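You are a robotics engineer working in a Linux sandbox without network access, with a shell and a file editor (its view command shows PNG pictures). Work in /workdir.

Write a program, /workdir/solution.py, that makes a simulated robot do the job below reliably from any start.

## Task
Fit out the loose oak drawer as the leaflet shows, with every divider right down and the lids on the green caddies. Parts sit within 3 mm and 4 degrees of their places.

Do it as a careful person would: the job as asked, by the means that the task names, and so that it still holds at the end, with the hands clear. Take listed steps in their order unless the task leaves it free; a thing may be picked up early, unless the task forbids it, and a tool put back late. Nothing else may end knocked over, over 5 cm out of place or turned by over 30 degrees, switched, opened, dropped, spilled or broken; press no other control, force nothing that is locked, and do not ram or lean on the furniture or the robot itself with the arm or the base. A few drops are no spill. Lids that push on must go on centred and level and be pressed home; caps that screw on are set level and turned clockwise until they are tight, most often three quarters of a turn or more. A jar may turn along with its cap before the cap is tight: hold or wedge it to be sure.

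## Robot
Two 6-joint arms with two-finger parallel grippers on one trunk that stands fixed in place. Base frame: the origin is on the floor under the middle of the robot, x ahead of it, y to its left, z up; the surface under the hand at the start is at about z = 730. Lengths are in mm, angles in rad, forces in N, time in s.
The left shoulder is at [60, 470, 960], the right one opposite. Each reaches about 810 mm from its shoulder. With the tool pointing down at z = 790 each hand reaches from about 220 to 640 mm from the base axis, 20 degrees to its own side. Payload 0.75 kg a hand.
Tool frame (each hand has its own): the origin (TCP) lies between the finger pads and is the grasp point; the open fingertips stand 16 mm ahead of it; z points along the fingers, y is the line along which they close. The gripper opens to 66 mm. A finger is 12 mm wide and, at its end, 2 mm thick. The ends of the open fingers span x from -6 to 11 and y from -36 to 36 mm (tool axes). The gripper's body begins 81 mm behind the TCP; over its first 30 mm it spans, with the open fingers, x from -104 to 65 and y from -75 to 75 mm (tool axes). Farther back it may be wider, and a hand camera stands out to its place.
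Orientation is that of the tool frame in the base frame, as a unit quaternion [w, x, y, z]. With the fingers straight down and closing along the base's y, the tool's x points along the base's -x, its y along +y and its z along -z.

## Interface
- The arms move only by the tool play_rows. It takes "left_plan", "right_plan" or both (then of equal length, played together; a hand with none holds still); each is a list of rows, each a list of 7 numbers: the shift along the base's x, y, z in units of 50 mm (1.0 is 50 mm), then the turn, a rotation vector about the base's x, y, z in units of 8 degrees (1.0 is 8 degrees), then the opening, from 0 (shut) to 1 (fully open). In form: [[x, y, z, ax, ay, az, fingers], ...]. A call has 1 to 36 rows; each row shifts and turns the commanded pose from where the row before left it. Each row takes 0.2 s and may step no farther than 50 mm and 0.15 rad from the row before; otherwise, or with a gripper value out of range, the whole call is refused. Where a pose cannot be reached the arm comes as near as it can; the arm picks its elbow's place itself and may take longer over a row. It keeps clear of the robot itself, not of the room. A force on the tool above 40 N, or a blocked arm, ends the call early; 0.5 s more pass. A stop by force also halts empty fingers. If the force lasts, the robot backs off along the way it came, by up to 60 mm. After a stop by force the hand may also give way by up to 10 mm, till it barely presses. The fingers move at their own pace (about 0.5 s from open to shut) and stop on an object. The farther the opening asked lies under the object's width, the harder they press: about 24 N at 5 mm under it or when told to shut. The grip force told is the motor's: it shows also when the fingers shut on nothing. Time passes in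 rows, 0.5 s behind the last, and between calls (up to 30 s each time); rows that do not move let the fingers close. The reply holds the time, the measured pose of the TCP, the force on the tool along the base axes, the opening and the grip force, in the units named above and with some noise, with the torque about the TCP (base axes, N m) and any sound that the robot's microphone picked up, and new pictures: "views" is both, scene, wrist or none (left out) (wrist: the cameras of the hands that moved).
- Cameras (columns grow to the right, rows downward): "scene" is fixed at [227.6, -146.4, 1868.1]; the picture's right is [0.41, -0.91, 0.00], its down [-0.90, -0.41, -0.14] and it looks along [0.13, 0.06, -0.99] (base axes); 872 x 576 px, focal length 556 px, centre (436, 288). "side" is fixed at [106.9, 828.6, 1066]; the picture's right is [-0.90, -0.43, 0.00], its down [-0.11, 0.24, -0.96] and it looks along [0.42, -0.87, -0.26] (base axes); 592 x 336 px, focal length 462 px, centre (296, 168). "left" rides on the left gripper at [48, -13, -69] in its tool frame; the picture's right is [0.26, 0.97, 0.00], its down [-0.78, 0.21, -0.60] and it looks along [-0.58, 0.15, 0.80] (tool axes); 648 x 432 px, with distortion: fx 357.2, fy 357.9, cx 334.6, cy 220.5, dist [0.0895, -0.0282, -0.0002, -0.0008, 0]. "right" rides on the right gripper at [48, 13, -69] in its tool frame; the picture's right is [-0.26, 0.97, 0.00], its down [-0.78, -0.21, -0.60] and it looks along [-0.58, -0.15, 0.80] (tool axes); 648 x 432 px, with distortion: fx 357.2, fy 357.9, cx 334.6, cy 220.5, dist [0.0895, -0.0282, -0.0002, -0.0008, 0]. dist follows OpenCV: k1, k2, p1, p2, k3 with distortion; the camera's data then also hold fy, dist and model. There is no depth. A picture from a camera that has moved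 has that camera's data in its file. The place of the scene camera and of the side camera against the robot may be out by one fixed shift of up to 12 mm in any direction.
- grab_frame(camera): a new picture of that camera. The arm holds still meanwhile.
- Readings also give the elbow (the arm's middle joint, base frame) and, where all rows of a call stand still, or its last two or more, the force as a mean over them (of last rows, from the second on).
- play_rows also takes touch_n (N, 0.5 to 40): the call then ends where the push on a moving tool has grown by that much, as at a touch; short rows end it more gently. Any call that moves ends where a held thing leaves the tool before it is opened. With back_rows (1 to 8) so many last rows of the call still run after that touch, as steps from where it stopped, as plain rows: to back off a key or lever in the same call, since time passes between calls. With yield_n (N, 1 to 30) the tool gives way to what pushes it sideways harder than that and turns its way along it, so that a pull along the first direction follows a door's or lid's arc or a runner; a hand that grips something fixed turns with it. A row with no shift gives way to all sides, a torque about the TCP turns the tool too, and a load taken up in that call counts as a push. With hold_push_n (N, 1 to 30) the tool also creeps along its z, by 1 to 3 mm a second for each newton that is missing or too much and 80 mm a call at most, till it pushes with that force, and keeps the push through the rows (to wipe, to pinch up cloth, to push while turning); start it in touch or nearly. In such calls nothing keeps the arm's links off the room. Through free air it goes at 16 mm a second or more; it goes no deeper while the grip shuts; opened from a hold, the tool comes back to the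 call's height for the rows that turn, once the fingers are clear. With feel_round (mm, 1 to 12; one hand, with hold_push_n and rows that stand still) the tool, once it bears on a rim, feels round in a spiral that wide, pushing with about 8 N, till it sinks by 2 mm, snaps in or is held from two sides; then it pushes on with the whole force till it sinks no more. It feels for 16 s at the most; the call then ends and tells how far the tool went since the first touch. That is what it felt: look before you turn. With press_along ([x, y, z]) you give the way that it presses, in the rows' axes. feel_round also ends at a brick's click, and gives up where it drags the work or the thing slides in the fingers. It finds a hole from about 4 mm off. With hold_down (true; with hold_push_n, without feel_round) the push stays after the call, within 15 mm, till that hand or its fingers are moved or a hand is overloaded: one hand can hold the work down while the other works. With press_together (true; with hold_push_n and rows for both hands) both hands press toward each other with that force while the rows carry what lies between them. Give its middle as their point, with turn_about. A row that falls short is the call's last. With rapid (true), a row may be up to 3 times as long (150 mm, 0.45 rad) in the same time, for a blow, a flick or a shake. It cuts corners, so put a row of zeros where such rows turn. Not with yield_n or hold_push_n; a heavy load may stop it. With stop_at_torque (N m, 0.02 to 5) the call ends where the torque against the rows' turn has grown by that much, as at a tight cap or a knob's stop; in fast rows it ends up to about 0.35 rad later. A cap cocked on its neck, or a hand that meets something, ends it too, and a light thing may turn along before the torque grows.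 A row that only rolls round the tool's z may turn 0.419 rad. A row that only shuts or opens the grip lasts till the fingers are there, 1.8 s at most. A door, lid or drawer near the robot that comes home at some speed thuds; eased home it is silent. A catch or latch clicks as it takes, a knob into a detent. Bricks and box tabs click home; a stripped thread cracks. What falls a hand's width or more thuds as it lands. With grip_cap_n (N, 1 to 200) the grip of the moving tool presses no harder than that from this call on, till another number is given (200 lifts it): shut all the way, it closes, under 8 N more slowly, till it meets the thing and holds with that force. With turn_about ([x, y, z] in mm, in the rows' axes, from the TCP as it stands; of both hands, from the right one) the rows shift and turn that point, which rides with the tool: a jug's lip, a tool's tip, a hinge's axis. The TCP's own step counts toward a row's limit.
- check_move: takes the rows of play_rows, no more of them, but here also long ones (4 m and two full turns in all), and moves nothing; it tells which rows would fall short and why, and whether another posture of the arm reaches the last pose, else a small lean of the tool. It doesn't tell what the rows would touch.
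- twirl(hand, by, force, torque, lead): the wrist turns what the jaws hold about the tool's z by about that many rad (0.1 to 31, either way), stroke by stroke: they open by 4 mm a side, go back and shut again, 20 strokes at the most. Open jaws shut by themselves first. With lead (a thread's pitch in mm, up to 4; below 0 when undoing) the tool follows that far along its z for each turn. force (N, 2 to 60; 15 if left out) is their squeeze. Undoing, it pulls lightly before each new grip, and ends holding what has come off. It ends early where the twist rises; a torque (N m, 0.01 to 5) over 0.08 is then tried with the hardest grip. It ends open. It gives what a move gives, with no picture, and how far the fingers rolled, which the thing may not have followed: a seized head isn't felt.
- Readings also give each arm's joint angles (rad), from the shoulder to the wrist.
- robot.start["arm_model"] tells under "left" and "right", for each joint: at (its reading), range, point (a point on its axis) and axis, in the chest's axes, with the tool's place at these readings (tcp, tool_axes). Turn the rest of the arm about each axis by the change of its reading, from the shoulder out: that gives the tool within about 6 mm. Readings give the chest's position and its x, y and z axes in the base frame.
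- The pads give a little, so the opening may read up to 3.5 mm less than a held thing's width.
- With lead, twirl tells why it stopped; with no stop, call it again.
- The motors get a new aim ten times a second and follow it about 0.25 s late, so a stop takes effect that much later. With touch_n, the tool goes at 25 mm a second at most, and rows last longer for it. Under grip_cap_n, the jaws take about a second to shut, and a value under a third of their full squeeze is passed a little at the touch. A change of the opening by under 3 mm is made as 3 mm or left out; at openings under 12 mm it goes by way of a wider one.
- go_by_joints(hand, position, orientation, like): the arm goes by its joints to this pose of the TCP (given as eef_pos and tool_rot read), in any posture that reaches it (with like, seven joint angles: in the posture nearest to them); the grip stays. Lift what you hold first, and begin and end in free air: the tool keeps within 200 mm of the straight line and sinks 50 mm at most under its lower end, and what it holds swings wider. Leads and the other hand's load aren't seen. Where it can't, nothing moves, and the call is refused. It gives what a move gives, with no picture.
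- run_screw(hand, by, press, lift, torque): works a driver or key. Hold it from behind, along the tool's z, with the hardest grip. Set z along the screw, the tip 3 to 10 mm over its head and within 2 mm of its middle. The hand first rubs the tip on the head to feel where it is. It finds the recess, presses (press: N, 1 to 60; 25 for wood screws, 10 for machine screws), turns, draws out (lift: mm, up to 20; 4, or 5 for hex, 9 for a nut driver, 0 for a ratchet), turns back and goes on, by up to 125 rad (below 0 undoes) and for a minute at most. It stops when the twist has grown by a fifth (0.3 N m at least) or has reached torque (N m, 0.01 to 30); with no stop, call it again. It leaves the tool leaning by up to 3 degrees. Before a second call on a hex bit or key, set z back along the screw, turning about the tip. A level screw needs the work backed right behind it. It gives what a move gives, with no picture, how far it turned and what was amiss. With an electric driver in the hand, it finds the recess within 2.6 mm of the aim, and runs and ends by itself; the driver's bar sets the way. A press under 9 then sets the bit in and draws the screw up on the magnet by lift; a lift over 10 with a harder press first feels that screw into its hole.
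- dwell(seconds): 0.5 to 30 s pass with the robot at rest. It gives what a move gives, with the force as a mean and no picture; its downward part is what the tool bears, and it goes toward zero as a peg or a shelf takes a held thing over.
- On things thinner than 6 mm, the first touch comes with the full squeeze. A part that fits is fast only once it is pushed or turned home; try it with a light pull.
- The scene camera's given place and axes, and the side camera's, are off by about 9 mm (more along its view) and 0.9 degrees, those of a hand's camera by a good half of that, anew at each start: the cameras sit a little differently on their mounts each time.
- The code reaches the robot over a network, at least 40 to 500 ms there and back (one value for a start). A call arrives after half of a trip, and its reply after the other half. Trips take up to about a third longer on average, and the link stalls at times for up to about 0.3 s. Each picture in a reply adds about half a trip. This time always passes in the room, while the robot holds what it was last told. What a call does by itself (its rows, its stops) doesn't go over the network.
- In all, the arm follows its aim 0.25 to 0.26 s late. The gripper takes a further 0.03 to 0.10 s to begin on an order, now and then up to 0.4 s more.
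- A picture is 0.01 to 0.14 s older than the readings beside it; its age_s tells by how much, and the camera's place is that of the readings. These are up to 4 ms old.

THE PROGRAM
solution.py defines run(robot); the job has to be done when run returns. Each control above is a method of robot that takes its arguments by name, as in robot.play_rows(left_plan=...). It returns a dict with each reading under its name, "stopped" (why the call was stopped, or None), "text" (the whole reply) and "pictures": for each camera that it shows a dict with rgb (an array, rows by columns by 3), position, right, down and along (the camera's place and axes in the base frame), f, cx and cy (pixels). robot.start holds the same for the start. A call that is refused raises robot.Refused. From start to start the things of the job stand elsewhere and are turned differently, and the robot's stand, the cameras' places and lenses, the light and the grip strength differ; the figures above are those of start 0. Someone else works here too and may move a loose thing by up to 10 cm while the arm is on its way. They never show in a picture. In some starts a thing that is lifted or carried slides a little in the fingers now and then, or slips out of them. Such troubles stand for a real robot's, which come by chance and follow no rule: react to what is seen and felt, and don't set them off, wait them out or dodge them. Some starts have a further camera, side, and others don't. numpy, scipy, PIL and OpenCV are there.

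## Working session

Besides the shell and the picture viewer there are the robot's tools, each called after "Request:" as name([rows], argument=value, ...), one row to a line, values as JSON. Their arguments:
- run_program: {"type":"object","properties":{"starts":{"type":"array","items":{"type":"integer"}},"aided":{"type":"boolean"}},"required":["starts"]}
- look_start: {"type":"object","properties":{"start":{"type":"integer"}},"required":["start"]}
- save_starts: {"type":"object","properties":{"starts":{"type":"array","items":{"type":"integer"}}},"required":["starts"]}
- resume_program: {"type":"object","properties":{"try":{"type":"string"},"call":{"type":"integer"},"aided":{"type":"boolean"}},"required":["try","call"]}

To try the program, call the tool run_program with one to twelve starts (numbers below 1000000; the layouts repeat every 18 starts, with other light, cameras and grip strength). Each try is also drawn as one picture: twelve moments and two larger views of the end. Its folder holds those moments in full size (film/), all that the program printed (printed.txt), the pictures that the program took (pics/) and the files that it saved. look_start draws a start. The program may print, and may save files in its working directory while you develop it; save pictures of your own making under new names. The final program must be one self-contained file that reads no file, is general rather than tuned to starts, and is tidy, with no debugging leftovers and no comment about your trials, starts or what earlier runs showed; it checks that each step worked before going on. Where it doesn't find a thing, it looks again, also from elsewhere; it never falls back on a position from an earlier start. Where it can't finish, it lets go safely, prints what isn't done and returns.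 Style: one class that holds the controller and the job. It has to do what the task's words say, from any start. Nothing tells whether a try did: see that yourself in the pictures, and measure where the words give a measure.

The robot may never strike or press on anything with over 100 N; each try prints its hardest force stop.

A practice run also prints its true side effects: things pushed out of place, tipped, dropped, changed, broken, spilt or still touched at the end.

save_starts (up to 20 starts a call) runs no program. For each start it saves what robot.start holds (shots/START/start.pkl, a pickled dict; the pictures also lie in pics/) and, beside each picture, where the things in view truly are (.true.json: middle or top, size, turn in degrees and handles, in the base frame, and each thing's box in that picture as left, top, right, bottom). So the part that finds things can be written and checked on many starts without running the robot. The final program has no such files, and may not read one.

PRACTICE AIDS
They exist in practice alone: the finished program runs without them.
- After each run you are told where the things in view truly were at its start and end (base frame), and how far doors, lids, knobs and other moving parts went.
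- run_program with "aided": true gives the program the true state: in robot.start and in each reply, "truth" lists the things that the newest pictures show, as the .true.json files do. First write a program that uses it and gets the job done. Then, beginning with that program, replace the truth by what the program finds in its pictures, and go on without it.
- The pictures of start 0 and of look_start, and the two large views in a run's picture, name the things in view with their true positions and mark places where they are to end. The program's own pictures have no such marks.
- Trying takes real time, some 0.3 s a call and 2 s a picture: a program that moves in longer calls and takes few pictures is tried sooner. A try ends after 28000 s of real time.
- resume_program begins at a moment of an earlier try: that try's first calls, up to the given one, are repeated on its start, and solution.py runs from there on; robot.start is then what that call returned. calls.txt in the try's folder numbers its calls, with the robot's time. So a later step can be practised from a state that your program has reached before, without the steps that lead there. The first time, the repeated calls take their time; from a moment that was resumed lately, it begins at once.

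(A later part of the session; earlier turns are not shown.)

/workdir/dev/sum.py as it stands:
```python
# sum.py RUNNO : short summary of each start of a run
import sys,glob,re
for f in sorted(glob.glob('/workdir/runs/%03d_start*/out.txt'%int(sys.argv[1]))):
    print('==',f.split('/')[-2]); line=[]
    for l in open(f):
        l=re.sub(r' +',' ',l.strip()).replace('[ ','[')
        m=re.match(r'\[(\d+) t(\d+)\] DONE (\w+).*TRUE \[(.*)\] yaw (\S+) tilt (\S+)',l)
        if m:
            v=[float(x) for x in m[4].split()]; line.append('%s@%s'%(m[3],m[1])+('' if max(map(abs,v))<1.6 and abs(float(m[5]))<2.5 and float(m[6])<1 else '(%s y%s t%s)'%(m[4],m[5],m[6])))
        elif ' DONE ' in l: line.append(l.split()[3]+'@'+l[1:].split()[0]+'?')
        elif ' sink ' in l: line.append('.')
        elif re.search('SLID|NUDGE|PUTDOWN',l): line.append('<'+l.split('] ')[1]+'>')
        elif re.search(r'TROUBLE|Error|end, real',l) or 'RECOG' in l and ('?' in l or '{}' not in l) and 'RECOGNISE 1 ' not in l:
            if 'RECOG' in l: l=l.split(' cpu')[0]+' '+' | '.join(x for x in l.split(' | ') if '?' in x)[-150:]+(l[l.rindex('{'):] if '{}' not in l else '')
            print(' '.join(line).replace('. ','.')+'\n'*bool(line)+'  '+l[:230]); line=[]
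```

Request:
run_program(starts=[22,27,28,33], aided=true)

```text
start 22: the program ran to its end; ended at 1421 s after 559 calls; force stops 0; side effects: none; picture: runs/025_start22/film.png
truly, at the start (base frame, mm): lane divider middle [517.0, 325.0, 759.0], turned 0.0 degrees; one-slot divider middle [517.0, 215.0, 759.0], turned 0.0 degrees; lane divider middle [517.0, 270.0, 759.0], turned 0.0 degrees; long walnut divider middle [517.0, 380.0, 759.0], turned 0.0 degrees; short walnut divider middle [727.0, -218.0, 746.0], turned -87.0 degrees; short walnut divider middle [630.0, -325.0, 759.0], turned 0.0 degrees; painted caddy middle [573.0, -252.0, 768.0], turned 114.0 degrees; walnut caddy middle [397.0, -369.0, 768.0], turned 81.0 degrees; walnut caddy middle [491.0, -247.0, 768.0], turned -162.0 degrees; painted caddy middle [385.0, -452.0, 768.0], turned -3.0 degrees; caddy lid middle [504.0, -453.0, 754.0], turned 37.0 degrees; caddy lid middle [582.0, -383.0, 754.0], turned 91.0 degrees; loose oak drawer middle [520.0, -25.0, 789.0], turned 180.0 degrees; drawer kit board middle [525.0, -40.0, 741.0], turned -90.0 degrees
truly, at the end (base frame, mm): lane divider middle [457.0, -41.0, 765.0], turned -90.0 degrees; one-slot divider middle [522.0, -41.0, 765.0], turned -90.0 degrees; lane divider middle [587.0, -41.0, 765.0], turned -90.0 degrees; long walnut divider middle [523.0, -115.0, 765.0], turned -180.0 degrees; short walnut divider middle [430.0, -11.0, 765.0], turned 0.0 degrees; short walnut divider middle [615.0, -10.0, 765.0], turned -180.0 degrees; painted caddy middle [425.0, -148.0, 778.0], turned 180.0 degrees; walnut caddy middle [488.0, -149.0, 778.0], turned -90.0 degrees; walnut caddy middle [554.0, -147.0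, 778.0], turned 0.0 degrees; painted caddy middle [618.0, -149.0, 778.0], turned 90.0 degrees; caddy lid middle [618.0, -149.0, 815.0], turned 90.0 degrees; caddy lid middle [424.0, -147.0, 815.0], turned 180.0 degrees
truly, parts that move: way bar (green end pushed in: it drives in; red: o slides from -5 (shut) to 5 (open) mm: 5 at the start, 5 to 5 on the way, 5 at the end; electric cross screwdriver shaft turns from 0 (shut) to 360 (open) degrees: 0 at the start, 0 to 0 on the way, 0 at the end
The drawer is fitted out.

start 27: the program ran to its end; ended at 1329 s after 495 calls; force stops 1, the hardest at 40 N; side effects: none; picture: runs/025_start27/film.png
truly, at the start (base frame, mm): lane divider middle [567.0, 325.0, 759.0], turned 0.0 degrees; one-slot divider middle [567.0, 215.0, 759.0], turned 0.0 degrees; lane divider middle [567.0, 270.0, 759.0], turned 0.0 degrees; long walnut divider middle [567.0, 380.0, 759.0], turned 0.0 degrees; short walnut divider middle [706.0, -234.0, 755.0], turned -6.0 degrees; short walnut divider middle [736.0, -334.0, 755.0], turned 70.0 degrees; painted caddy middle [514.0, -238.0, 768.0], turned -85.0 degrees; walnut caddy middle [394.0, -351.0, 768.0], turned 169.0 degrees; walnut caddy middle [422.0, -459.0, 768.0], turned 67.0 degrees; painted caddy middle [481.0, -335.0, 768.0], turned 177.0 degrees; caddy lid middle [553.0, -511.0, 752.0], turned 116.0 degrees; caddy lid middle [638.0, -404.0, 754.0], turned 20.0 degrees; loose oak drawer middle [570.0, -25.0, 789.0], turned -180.0 degrees; drawer kit board middle [575.0, -40.0, 741.0], turned -90.0 degrees
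truly, at the end (base frame, mm): lane divider middle [497.0, -30.0, 765.0], turned -88.0 degrees; one-slot divider middle [562.0, -28.0, 765.0], turned -88.0 degrees; lane divider middle [627.0, -26.0, 765.0], turned -88.0 degrees; long walnut divider middle [565.0, -101.0, 765.0], turned -178.0 degrees; short walnut divider middle [654.0, 5.0, 765.0], turned -178.0 degrees; short walnut divider middle [469.0, 0.0, 765.0], turned 2.0 degrees; painted caddy middle [663.0, -130.0, 778.0], turned -179.0 degrees; walnut caddy middle [532.0, -136.0, 778.0], turned 92.0 degrees; walnut caddy middle [597.0, -134.0, 778.0], turned -88.0 degrees; painted caddy middle [468.0, -136.0, 778.0], turned 1.0 degrees; caddy lid middle [663.0, -129.0, 815.0], turned -179.0 degrees; caddy lid middle [469.0, -136.0, 815.0], turned 91.0 degrees
truly, parts that move: way bar (green end pushed in: it drives in; red: o slides from -5 (shut) to 5 (open) mm: 5 at the start, 5 to 5 on the way, 5 at the end; electric cross screwdriver shaft turns from 0 (shut) to 360 (open) degrees: 0 at the start, 0 to 0 on the way, 0 at the end
Trouble: the right arm was stopped: stopped in row 4 (right hand): the force on the tool passed its limit at 40 N (the readings are from after the stop) (hand on the other arm); the commanded pose is now the measured one.
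Trouble: the drawer is not in sight.
The drawer is fitted out.

start 28: the program ran to its end; ended at 1467 s after 556 calls; force stops 0; side effects: none; picture: runs/025_start28/film.png
truly, at the start (base frame, mm): lane divider middle [517.0, 325.0, 759.0], turned 0.0 degrees; one-slot divider middle [564.0, 183.0, 755.0], turned -179.0 degrees; lane divider middle [517.0, 270.0, 759.0], turned 0.0 degrees; long walnut divider middle [517.0, 380.0, 759.0], turned 0.0 degrees; short walnut divider middle [696.0, -247.0, 755.0], turned -58.0 degrees; short walnut divider middle [630.0, -325.0, 759.0], turned 0.0 degrees; painted caddy middle [401.0, -407.0, 768.0], turned -69.0 degrees; walnut caddy middle [488.0, -345.0, 768.0], turned 39.0 degrees; walnut caddy middle [459.0, -250.0, 768.0], turned -23.0 degrees; painted caddy middle [682.0, -378.0, 768.0], turned -177.0 degrees; caddy lid middle [480.0, -448.0, 754.0], turned -90.0 degrees; caddy lid middle [577.0, -388.0, 754.0], turned 104.0 degrees; loose oak drawer middle [520.0, -24.0, 789.0], turned -180.0 degrees; drawer kit board middle [525.0, -40.0, 741.0], turned -90.0 degrees
truly, at the end (base frame, mm): lane divider middle [463.0, -46.0, 765.0], turned -94.0 degrees; one-slot divider middle [528.0, -51.0, 765.0], turned -94.0 degrees; lane divider middle [593.0, -55.0, 765.0], turned -94.0 degrees; long walnut divider middle [523.0, -124.0, 765.0], turned -4.0 degrees; short walnut divider middle [438.0, -14.0, 765.0], turned -4.0 degrees; short walnut divider middle [622.0, -27.0, 765.0], turned 176.0 degrees; painted caddy middle [618.0, -164.0, 778.0], turned -4.0 degrees; walnut caddy middle [552.0, -160.0, 778.0], turned -4.0 degrees; walnut caddy middle [489.0, -154.0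, 778.0], turned -5.0 degrees; painted caddy middle [423.0, -152.0, 778.0], turned -93.0 degrees; caddy lid middle [423.0, -152.0, 815.0], turned 177.0 degrees; caddy lid middle [618.0, -163.0, 815.0], turned 177.0 degrees
truly, parts that move: way bar (green end pushed in: it drives in; red: o slides from -5 (shut) to 5 (open) mm: 5 at the start, 5 to 5 on the way, 5 at the end; electric cross screwdriver shaft turns from 0 (shut) to 360 (open) degrees: 0 at the start, 0 to 0 on the way, 0 at the end
The drawer is fitted out.

start 33: the program ran to its end; ended at 1388 s after 536 calls; force stops 0; side effects: none; picture: runs/025_start33/film.png
truly, at the start (base frame, mm): lane divider middle [467.0, 275.0, 759.0], turned 0.0 degrees; one-slot divider middle [467.0, 165.0, 759.0], turned 0.0 degrees; lane divider middle [467.0, 220.0, 759.0], turned 0.0 degrees; long walnut divider middle [528.0, 372.0, 755.0], turned -153.0 degrees; short walnut divider middle [671.0, -300.0, 746.0], turned -89.0 degrees; short walnut divider middle [548.0, -375.0, 755.0], turned 77.0 degrees; painted caddy middle [342.0, -300.0, 768.0], turned -103.0 degrees; walnut caddy middle [300.0, -401.0, 768.0], turned -83.0 degrees; walnut caddy middle [431.0, -346.0, 768.0], turned -102.0 degrees; painted caddy middle [348.0, -489.0, 768.0], turned -101.0 degrees; caddy lid middle [437.0, -540.0, 754.0], turned -141.0 degrees; caddy lid middle [606.0, -439.0, 754.0], turned 168.0 degrees; loose oak drawer middle [470.0, -75.0, 789.0], turned -180.0 degrees; drawer kit board middle [475.0, -90.0, 741.0], turned -90.0 degrees
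truly, at the end (base frame, mm): lane divider middle [406.0, -97.0, 765.0], turned -90.0 degrees; one-slot divider middle [471.0, -97.0, 765.0], turned -90.0 degrees; lane divider middle [536.0, -96.0, 765.0], turned -90.0 degrees; long walnut divider middle [471.0, -170.0, 765.0], turned 0.0 degrees; short walnut divider middle [378.0, -67.0, 765.0], turned 1.0 degrees; short walnut divider middle [563.0, -66.0, 765.0], turned -180.0 degrees; painted caddy middle [570.0, -204.0, 778.0], turned 0.0 degrees; walnut caddy middle [440.0, -204.0, 778.0], turned 1.0 degrees; walnut caddy middle [504.0, -203.0, 778.0], turned -89.0 degrees; painted caddy middle [373.0, -205.0, 778.0], turned -180.0 degrees; caddy lid middle [569.0, -204.0, 815.0], turned 90.0 degrees; caddy lid middle [372.0, -205.0, 815.0], turned 0.0 degrees
truly, parts that move: way bar (green end pushed in: it drives in; red: o slides from -5 (shut) to 5 (open) mm: 5 at the start, 5 to 5 on the way, 5 at the end; electric cross screwdriver shaft turns from 0 (shut) to 360 (open) degrees: 0 at the start, 0 to 0 on the way, 0 at the end
Trouble: the right arm was stopped: stopped in row 9 (left hand): the held thing left the tool; the commanded pose is now the measured one.
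The drawer is fitted out.
```

```bash
cd /workdir; cp -r src /workdir/src_025; cat src/*.py > /workdir/final_025.py; python3 dev/sum.py 25 | cut -c1-330
```

```text
== 025_start22
  [27 t96] RECOGNISE 12 short? 634,-329,759 t1 0.91/100 m0.7 {}
.....one@85 <SLID 120 drawn 122 yaw -2.4> ......lane@152 ....lane@183 ....long@233 ....short@298 <SLID -121 drawn -3 yaw -0.2> ....short@375 ....green@403 ....green@433(-0.5 -2.0. y0.0 t0.0) ....walnut@465 ....walnut@497(-2.5 -1.0. y0.0 t0.0) ..lid@529 .lid@555(-0.9 2.8 0.5 y-0.1 t0.0)
  [559 t1420] end, real 1798 s, cpu 250 s, MB 648
== 025_start27
  [21 t82] RECOGNISE 9 lid? 559,-499,748 t5 0.64/55 | short? 709,-219,755 t1 0.92/70 m1.1 {}
  [25 t126] RECOGNISE 11 [25 t126] RECOGNISE 11 cpu 17 lid? 806,-238,750 t46 0.58/56
<SLID 130 drawn 134 yaw -2.1> ....one@73 ....lane@118 ....lane@149 ....long@196 ....short@261 ....short@291 ....green@321
  [333 t938] TROUBLE the right arm was stopped: stopped in row 4 (right hand): the force on the tool passed its limit at 40 N (the readings are from after the stop) (hand on the other arm); the commanded pose is now the measured one
  [339 t956] TROUBLE the drawer is not in sight @ survey review
....green@374(-2.1 -0.6 0. y0.0 t0.0) ....walnut@406(-2.1 -1.1 0. y0.0 t0.0) ....walnut@440(-2.1 -0.9 0. y0.0 t0.0) .lid@465 .lid@491(1.1 2.1 0.5 y-1.2 t0.0)
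  [495 t1329] end, real 1632 s, cpu 212 s, MB 593
== 025_start28
  [27 t97] RECOGNISE 12 green? 415,-419,783 t143 0.14/147 | one-s? 569,181,755 t0 0.70/358 m2.4 | short? 645,-326,759 t0 0.95/79 m1.0 {}
  [33 t146] RECOGNISE 15 short? 644,-326,759 t0 0.91/156 m2.5 {}
....one@86 ....lane@133 ....lane@164 ....long@217 <SLID 130 drawn 130 yaw -4.2> ....short@305 <SLID -130 drawn -9 yaw -2.5> .....short@365 ....green@396 ....green@429(-0.5 -2.2 0. y0.0 t0.0) ....walnut@459 ....walnut@490 .lid@516(0.9 1.9 0.5 y0.9 t0.0) ..lid@551
  [556 t1467] end, real 1844 s, cpu 314 s, MB 752
== 025_start33
  [31 t117] RECOGNISE 14 short? 678,-310,746 t1 0.76/66 m2.0 {}
....one@77 ............lane@186 ......lane@234
  [244 t665] TROUBLE the right arm was stopped: stopped in row 9 (left hand): the held thing left the tool; the commanded pose is now the measured one @ fill_all fill fill hand_over travel park
....long@298 ....short@330 ....short@360 ....green@390 ....green@422(2.5 -1.0. y1.0 t0.0) ....walnut@451 ....walnut@484 .lid@508 .lid@532(-3.2 -2.0.5 y-0.3 t0.0)
  [536 t1388] end, real 1812 s, cpu 259 s, MB 727
```

```bash
cd /workdir; wc -l src/*.py; ls dev runs | head -120
```

```text
    82 src/10_geometry.py
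   192 src/20_shapes.py
   169 src/25_arm.py
   324 src/30_vision.py
   207 src/32_finding.py
   158 src/35_planning.py
   794 src/50_job.py
  1926 total
dev:
base.py
bundle.py
cal1.pkl
cal2.pkl
cal3.pkl
cl.py
dry.py
e1.py
e2.py
e3.py
e4.py
e5.py
e6.py
ed.py
fake.py
h1.py
jt.py
lg.py
lib.py
mk.py
mont.py
replay.py
rp.py
sum.py
sv.py
t1.py
t10.py
t11.py
t12.py
t13.py
t14.py
t15.py
t16.py
t17.py
t18.py
t2.py
t20.py
t21.py
t22.py
t23.py
t24.py
t25.py
t26.py
t27.py
t3.py
t30.py
t31.py
t32.py
t33.py
t34.py
t35.py
t36.py
t37.py
t4.py
t40.py
t41.py
t42.py
t43.py
t44.py
t45.py
t5.py
t6.py
t7.py
t8.py
t9.py
v.py
vis0.py
wrap.py
x0.py
x1.py
x2.py
x3.py
x4.py
x5.py
x6.py
x7.py
x8.py
x9.py

runs:
002_start0
003_start14
003_start2
004_start2
005_start14
006_start14
006_start2
007_start0
008_start0
009_start2
010_start2
011_start2
012_start2
013_start2
014_start2
015_start0
015_start17
016_start17
017_start17
018_start0
019_start0
019_start12
019_start2
019_start5
020_start0
020_start1
021_start0
021_start3
021_start6
021_start7
022_start18
022_start22
022_start31
022_start35
023_start18
023_start19
023_start20
023_start21
024_start23
```

```bash
cd /workdir; cat src/10_geometry.py src/20_shapes.py
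```

```text
import heapq
import itertools
from collections import Counter
from functools import partial
from types import SimpleNamespace as Record

import cv2
import numpy as np
from scipy.linalg import block_diag
from scipy.spatial.transform import Rotation

# ---------------------------------------------------------------- poses (4 x 4 matrices, mm)

X, Y, Z = np.eye(3)


def pose(position=(0, 0, 0), axes=np.eye(3)):
    matrix = np.eye(4)
    matrix[:3, :3], matrix[:3, 3] = axes, position
    return matrix


def turn(axis, degrees):
    """The pose that turns about an axis through the origin."""
    return pose(axes=cv2.Rodrigues(np.asarray(axis, float) * np.radians(degrees))[0])


def inverse(matrix):
    return pose(-matrix[:3, 3] @ matrix[:3, :3], matrix[:3, :3].T)


def place(matrix, points):
    """Points of a frame in the frame's parent; the matrix may be a stack."""
    return points @ np.swapaxes(matrix[..., :3, :3], -1, -2) + (
        matrix[:3, 3] if matrix.ndim == 2 else matrix[..., None, :3, 3])


def moved(matrix, step):
    """The pose after a shift and a turn about its own origin, both in base axes."""
    return pose(matrix[:3, 3] + step[:3], cv2.Rodrigues(np.array(step[3:], float))[0] @ matrix[:3, :3])


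def all_moved(matrix, steps):
    poses = np.tile(matrix, (len(steps), 1, 1))
    poses[:, :3, 3] += steps[:, :3]
    poses[:, :3, :3] = Rotation.from_rotvec(steps[:, 3:]).as_matrix() @ matrix[:3, :3]
    return poses


def offset(matrix, origin):
    """The step that `moved` needs to get from origin to matrix."""
    spin = Rotation.from_matrix(matrix[:3, :3] @ origin[:3, :3].T).as_rotvec()
    return np.r_[matrix[:3, 3] - origin[:3, 3], spin]


def unit(vectors):
    return vectors / np.maximum(np.linalg.norm(vectors, axis=-1, keepdims=True), 1e-9)


def spread(mm, degrees):
    """The covariance of a pose with these standard deviations of its shifts and turns."""
    return np.diag(np.r_[np.broadcast_to(mm, 3), np.radians(np.broadcast_to(degrees, 3))] ** 2)


def resting(mm, degrees):
    """The covariance of a pose that can only slide and turn on a level surface."""
    return spread((mm, mm, 0.05), (0.02, 0.02, degrees))


def heading(matrix):
    return np.degrees(np.arctan2(matrix[1, 0], matrix[0, 0]))


def carried(covariance, frame, point):
    """A covariance given in a frame's own axes, as it shows at a point in base axes."""
    transfer = np.kron(np.eye(2), frame[:3, :3])
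    transfer[:3, 3:] = np.cross(frame[:3, :3].T, point - frame[:3, 3]).T
    return transfer @ covariance @ transfer.T


def block(xs, ys, zs):
    return np.array(list(itertools.product(xs, ys, zs)), float)

# ---------------------------------------------------------------- the things, as unions of boxes

OAK, PLY, WALNUT, PAINT, FELT, BRASS, UNKNOWN = range(7)
TOP_COLOUR = np.array([[216, 185, 144], [219, 198, 159], [122, 98, 85], [184, 214, 213],
                       [85, 101, 90], [208, 179, 104], [115, 110, 100]], float)
SIDE_COLOUR = np.array([[112, 87, 58], [85, 69, 42], [44, 31, 22], [66, 78, 72],
                        [110, 90, 62], [150, 112, 50], [115, 110, 100]], float)

BOARD_TOP = 739.0        # height of the kit board, the plane that all measuring refers to
BOARD_THICK = 9.0
FLOOR, RIM = 10.0, 55.0  # the drawer's floor and the top of its walls, over its underside
LANES = (-65.0, 0.0, 65.0)
SHORT_ROW, LONG_ROW, CELL_ROW = 30.0, -74.0, -106.5
GROOVE = 4.6             # half the width of grooves and notches
NOTCHES = {"lane divider": [(-SHORT_ROW, 8), (-LONG_ROW, 8)], "one-slot divider": [(-LONG_ROW, 8)],
           "long divider": [(x, -8) for x in LANES], "short divider": [(27.5, -8)]}    # the x and z of their middles


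def carve(boxes, cut):
    """What is left of boxes (rows of low and high corner) outside the cut."""
    left = []
    for box in boxes:
        if (np.minimum(box[1], cut[1]) <= np.maximum(box[0], cut[0])).any():
            left.append(box)
            continue
        box = box.copy()
        for axis in (2, 0, 1):
            for side, sticks_out in enumerate((box[0, axis] < cut[0, axis], box[1, axis] > cut[1, axis])):
                if sticks_out:
                    piece = box.copy()
                    piece[1 - side, axis] = box[side, axis] = cut[side, axis]
                    left.append(piece)
    return left


def creases(boxes):
    """The straight edges of a union of boxes, as pairs of end points."""
    ticks = [np.unique(boxes[:, :, axis]) for axis in range(3)]
    full = np.zeros([len(t) + 1 for t in ticks], int)
    for box in boxes:
        full[tuple(slice(*np.searchsorted(ticks[a], box[:, a]) + 1) for a in range(3))] = 1
    edges = []
    for a, b, c in ((0, 1, 2), (1, 2, 0), (2, 0, 1)):
        cells = full.transpose(a, b, c)
        code = cells[:, :-1, :-1] + 2 * cells[:, 1:, :-1] + 4 * cells[:, :-1, 1:] + 8 * cells[:, 1:, 1:]
        code[np.isin(code, (3, 5, 10, 12, 15))] = 0
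        for j, k in zip(*np.nonzero(code.any(0))):
            changes = np.flatnonzero(np.diff(code[:, j, k]))
            for first, last in zip(changes, changes[1:]):
                if code[first + 1, j, k]:
                    edge = np.empty((2, 3))
                    edge[:, a], edge[:, b], edge[:, c] = ticks[a][[first, last]], ticks[b][j], ticks[c][k]
                    edges.append(edge)
    return np.array(edges)


def corners(limits):
    return np.array(limits, float).reshape(3, 2).T


def skin(boxes, pitch):
    """Points on the surfaces of boxes."""
    points = []
    for box in boxes:
        grid = block(*[np.linspace(low, high, int(np.ceil((high - low) / pitch)) + 1) for low, high in box.T])
        points.append(grid[((grid == box[0]) | (grid == box[1])).any(1)])
    return np.concatenate(points)


def make_shape(kind, solids, cuts=(), rounded=(), turns=1):
    """Solids are (material, x0, x1, y0, y1, z0, z1); the rounded ones show no straight edges.
    The shape looks the same in so many `turns` about its upright axis."""
    boxes, materials = [], []
    for material, *limits in solids:
        pieces = [corners(limits)]
        for cut in cuts:
            pieces = carve(pieces, corners(cut))
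        boxes += pieces
        materials += [material] * len(pieces)
    edges = creases(np.array(boxes))
    boxes = np.array(boxes + [corners(limits) for _, *limits in rounded])
    materials = np.array(materials + [solid[0] for solid in rounded])
    return Record(kind=kind, boxes=boxes, materials=materials, edges=edges,
                  bounds=np.array([boxes[:, 0].min(0), boxes[:, 1].max(0)]),
                  solids=np.array([corners(limits) for _, *limits in (*solids, *rounded)]),
                  skin=skin([corners(solids[0][1:])], 3) if kind.endswith("divider") else None,
                  outline=skin([corners(limits) for _, *limits in (*solids, *rounded)], 18),
                  symmetries=[turn(Z, 360 * k / turns) for k in range(turns)])


def divider_shape(kind, material, length, turns=1):
    return make_shape(kind, [(material, -length / 2, length / 2, -4, 4, -16, 16)],
                      [(x - GROOVE, x + GROOVE, -4, 4, z - 8, z + 8) for x, z in NOTCHES[kind]], turns=turns)


def caddy_shape(kind, material):
    return make_shape(kind, [(material, -27, 27, -27, 27, -29, 29)], [(-22, 22, -22, 22, -29, 29)],
                      [(UNKNOWN, -22, 22, -22, 22, -29, -24)], turns=4)


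SHAPES = {shape.kind: shape for shape in (
    make_shape("drawer",
               [(PLY, -126, 126, -135, 135, 0, FLOOR), (OAK, -138, 138, -147, -135, 0, RIM),
                (OAK, -138, 138, 135, 147, 0, RIM), (OAK, -138, -126, -135, 135, 0, RIM),
                (OAK, 126, 138, -135, 135, 0, RIM), (PAINT, -147, 147, 147, 165, 0, 100)],
               [(x - GROOVE, x + GROOVE, -140, 140, FLOOR, RIM) for x in LANES]
               + [(-131, 131, y - GROOVE, y + GROOVE, FLOOR, RIM) for y in (SHORT_ROW, LONG_ROW)],
               [(BRASS, -14, 14, 165, 194, 44, 72)]),
    make_shape("board",
               [(FELT, -189, 189, -459, 459, -BOARD_THICK, 0), (PLY, -126, -104, 235, 440, 0, 14),
                (PLY, 89, 111, 235, 440, 0, 14), (PLY, 90, 130, -305, -205, 0, 14)],
               [(-130, 130, y - 5, y + 5, 4, 14) for y in (-285, -225, 255, 310, 365, 420)]),
    divider_shape("lane divider", OAK, 278),
    divider_shape("one-slot divider", OAK, 278),
    divider_shape("long divider", WALNUT, 260, turns=2),
    divider_shape("short divider", WALNUT, 75),
    caddy_shape("green caddy", PAINT),
    caddy_shape("walnut caddy", WALNUT),
    make_shape("lid", [(OAK, -27, 27, -27, 27, 0, 5), (OAK, -21, 21, -21, 21, -8, 0)], (),
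               [(BRASS, -7.5, 7.5, -7.5, 7.5, 5, 23)], turns=4))}
TABLE = make_shape("table", [(PLY, -212, 340, -594, 594, -40, -BOARD_THICK)])
BACKDROP = make_shape("leaflet and tool block",
                      [(UNKNOWN, 215, 260, -160, 410, -9, 100), (UNKNOWN, 245, 360, -160, 410, 100, 270),
                       (UNKNOWN, 219, 289, -360, -170, -9, 55), (UNKNOWN, 232, 276, -255, -200, 55, 220),
                       (UNKNOWN, 236, 272, -335, -295, 55, 200)])

# The places of the leaflet, step by step: the kind of part and its pose in the drawer.
ALONG_LANE = turn(Z, -90)
STEPS = [[("one-slot divider", pose([0, 0, FLOOR + 16]) @ ALONG_LANE)]
         + [("lane divider", pose([x, 0, FLOOR + 16]) @ ALONG_LANE) for x in (LANES[2], LANES[0])],
         [("long divider", pose([0, LONG_ROW, FLOOR + 16]))],
         [("short divider", pose([x, SHORT_ROW, FLOOR + 16]) @ turn(Z, 180 * (x > 0))) for x in (92.5, -92.5)],
         [("green caddy", pose([x, CELL_ROW, FLOOR + 29])) for x in (97.5, -97.5)]
         + [("walnut caddy", pose([x, CELL_ROW, FLOOR + 29])) for x in (32.5, -32.5)],
         [("lid", pose([x, CELL_ROW, FLOOR + 58])) for x in (97.5, -97.5)]]
KIT = Counter(kind for step in STEPS for kind, _ in step)
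OAK_DIVIDERS = ("one-slot divider", "lane divider")


def make_thing(shape, where):
    return Record(shape=shape, kind=shape.kind, pose=where, seat=None, sure=False)


def on_board(matrix):
    """The pose, set level on the board."""
    return pose([*matrix[:2, 3], BOARD_TOP]) @ turn(Z, heading(matrix))


def corner_shifts(shape, where, origin):
    """How far the corners of a shape lie, in one pose, from where they lie in another."""
    points = block(*shape.solids[0].T)
    return place(where, points) - place(origin, points)


def sits_in(part, kind, seat):
    """Whether the part is of this kind and right down in this seat."""
    return part.kind == kind and part.seat is not None and any(
        (np.abs(corner_shifts(part.shape, part.seat, seat @ twist)) < [5, 5, 2.5]).all() for twist in part.shape.symmetries)


def cast(things, eye, directions):
    """For rays from one point: the distance to the first surface, its material and how far it faces up."""
    count = len(directions)
    if count > 20000:
        halves = [cast(things, eye, half) for half in np.array_split(directions, 2)]
        return tuple(map(np.concatenate, zip(*halves)))
    reach, material, up = np.full(count, np.inf), np.full(count, UNKNOWN), np.ones(count)
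    for thing in things:
        start = place(inverse(thing.pose), eye)
        slopes = 1 / (directions @ thing.pose[:3, :3] + 1e-12)
        planes = (thing.shape.bounds - start)[:, None] * slopes
        near = np.flatnonzero((planes.min(0).max(1) < np.minimum(planes.max(0).min(1), reach))
                              & (planes.max(0).min(1) > 0))
        planes = (thing.shape.boxes - start).transpose(1, 0, 2)[:, None] * slopes[near, None]
        entries = np.minimum(*planes)
        enter, leave = entries.max(2), np.maximum(*planes).min(2)
        enter[(enter >= leave) | (enter < 0)] = np.inf
        box = enter.argmin(1)
        hit = np.flatnonzero(enter.min(1) < reach[near])
        rays, box = near[hit], box[hit]
        face = entries[hit, box].argmax(1)
        reach[rays], material[rays] = enter[hit, box], thing.shape.materials[box]
        up[rays] = -np.sign(slopes[rays, face]) * thing.pose[2, face]
    return reach, material, up


def shade(material, up):
    """The usual colour of a surface."""
    lit = np.clip((up - 0.2) / 0.6, 0, 1)[..., None]
    return lit * TOP_COLOUR[material] + (1 - lit) * SIDE_COLOUR[material]
```

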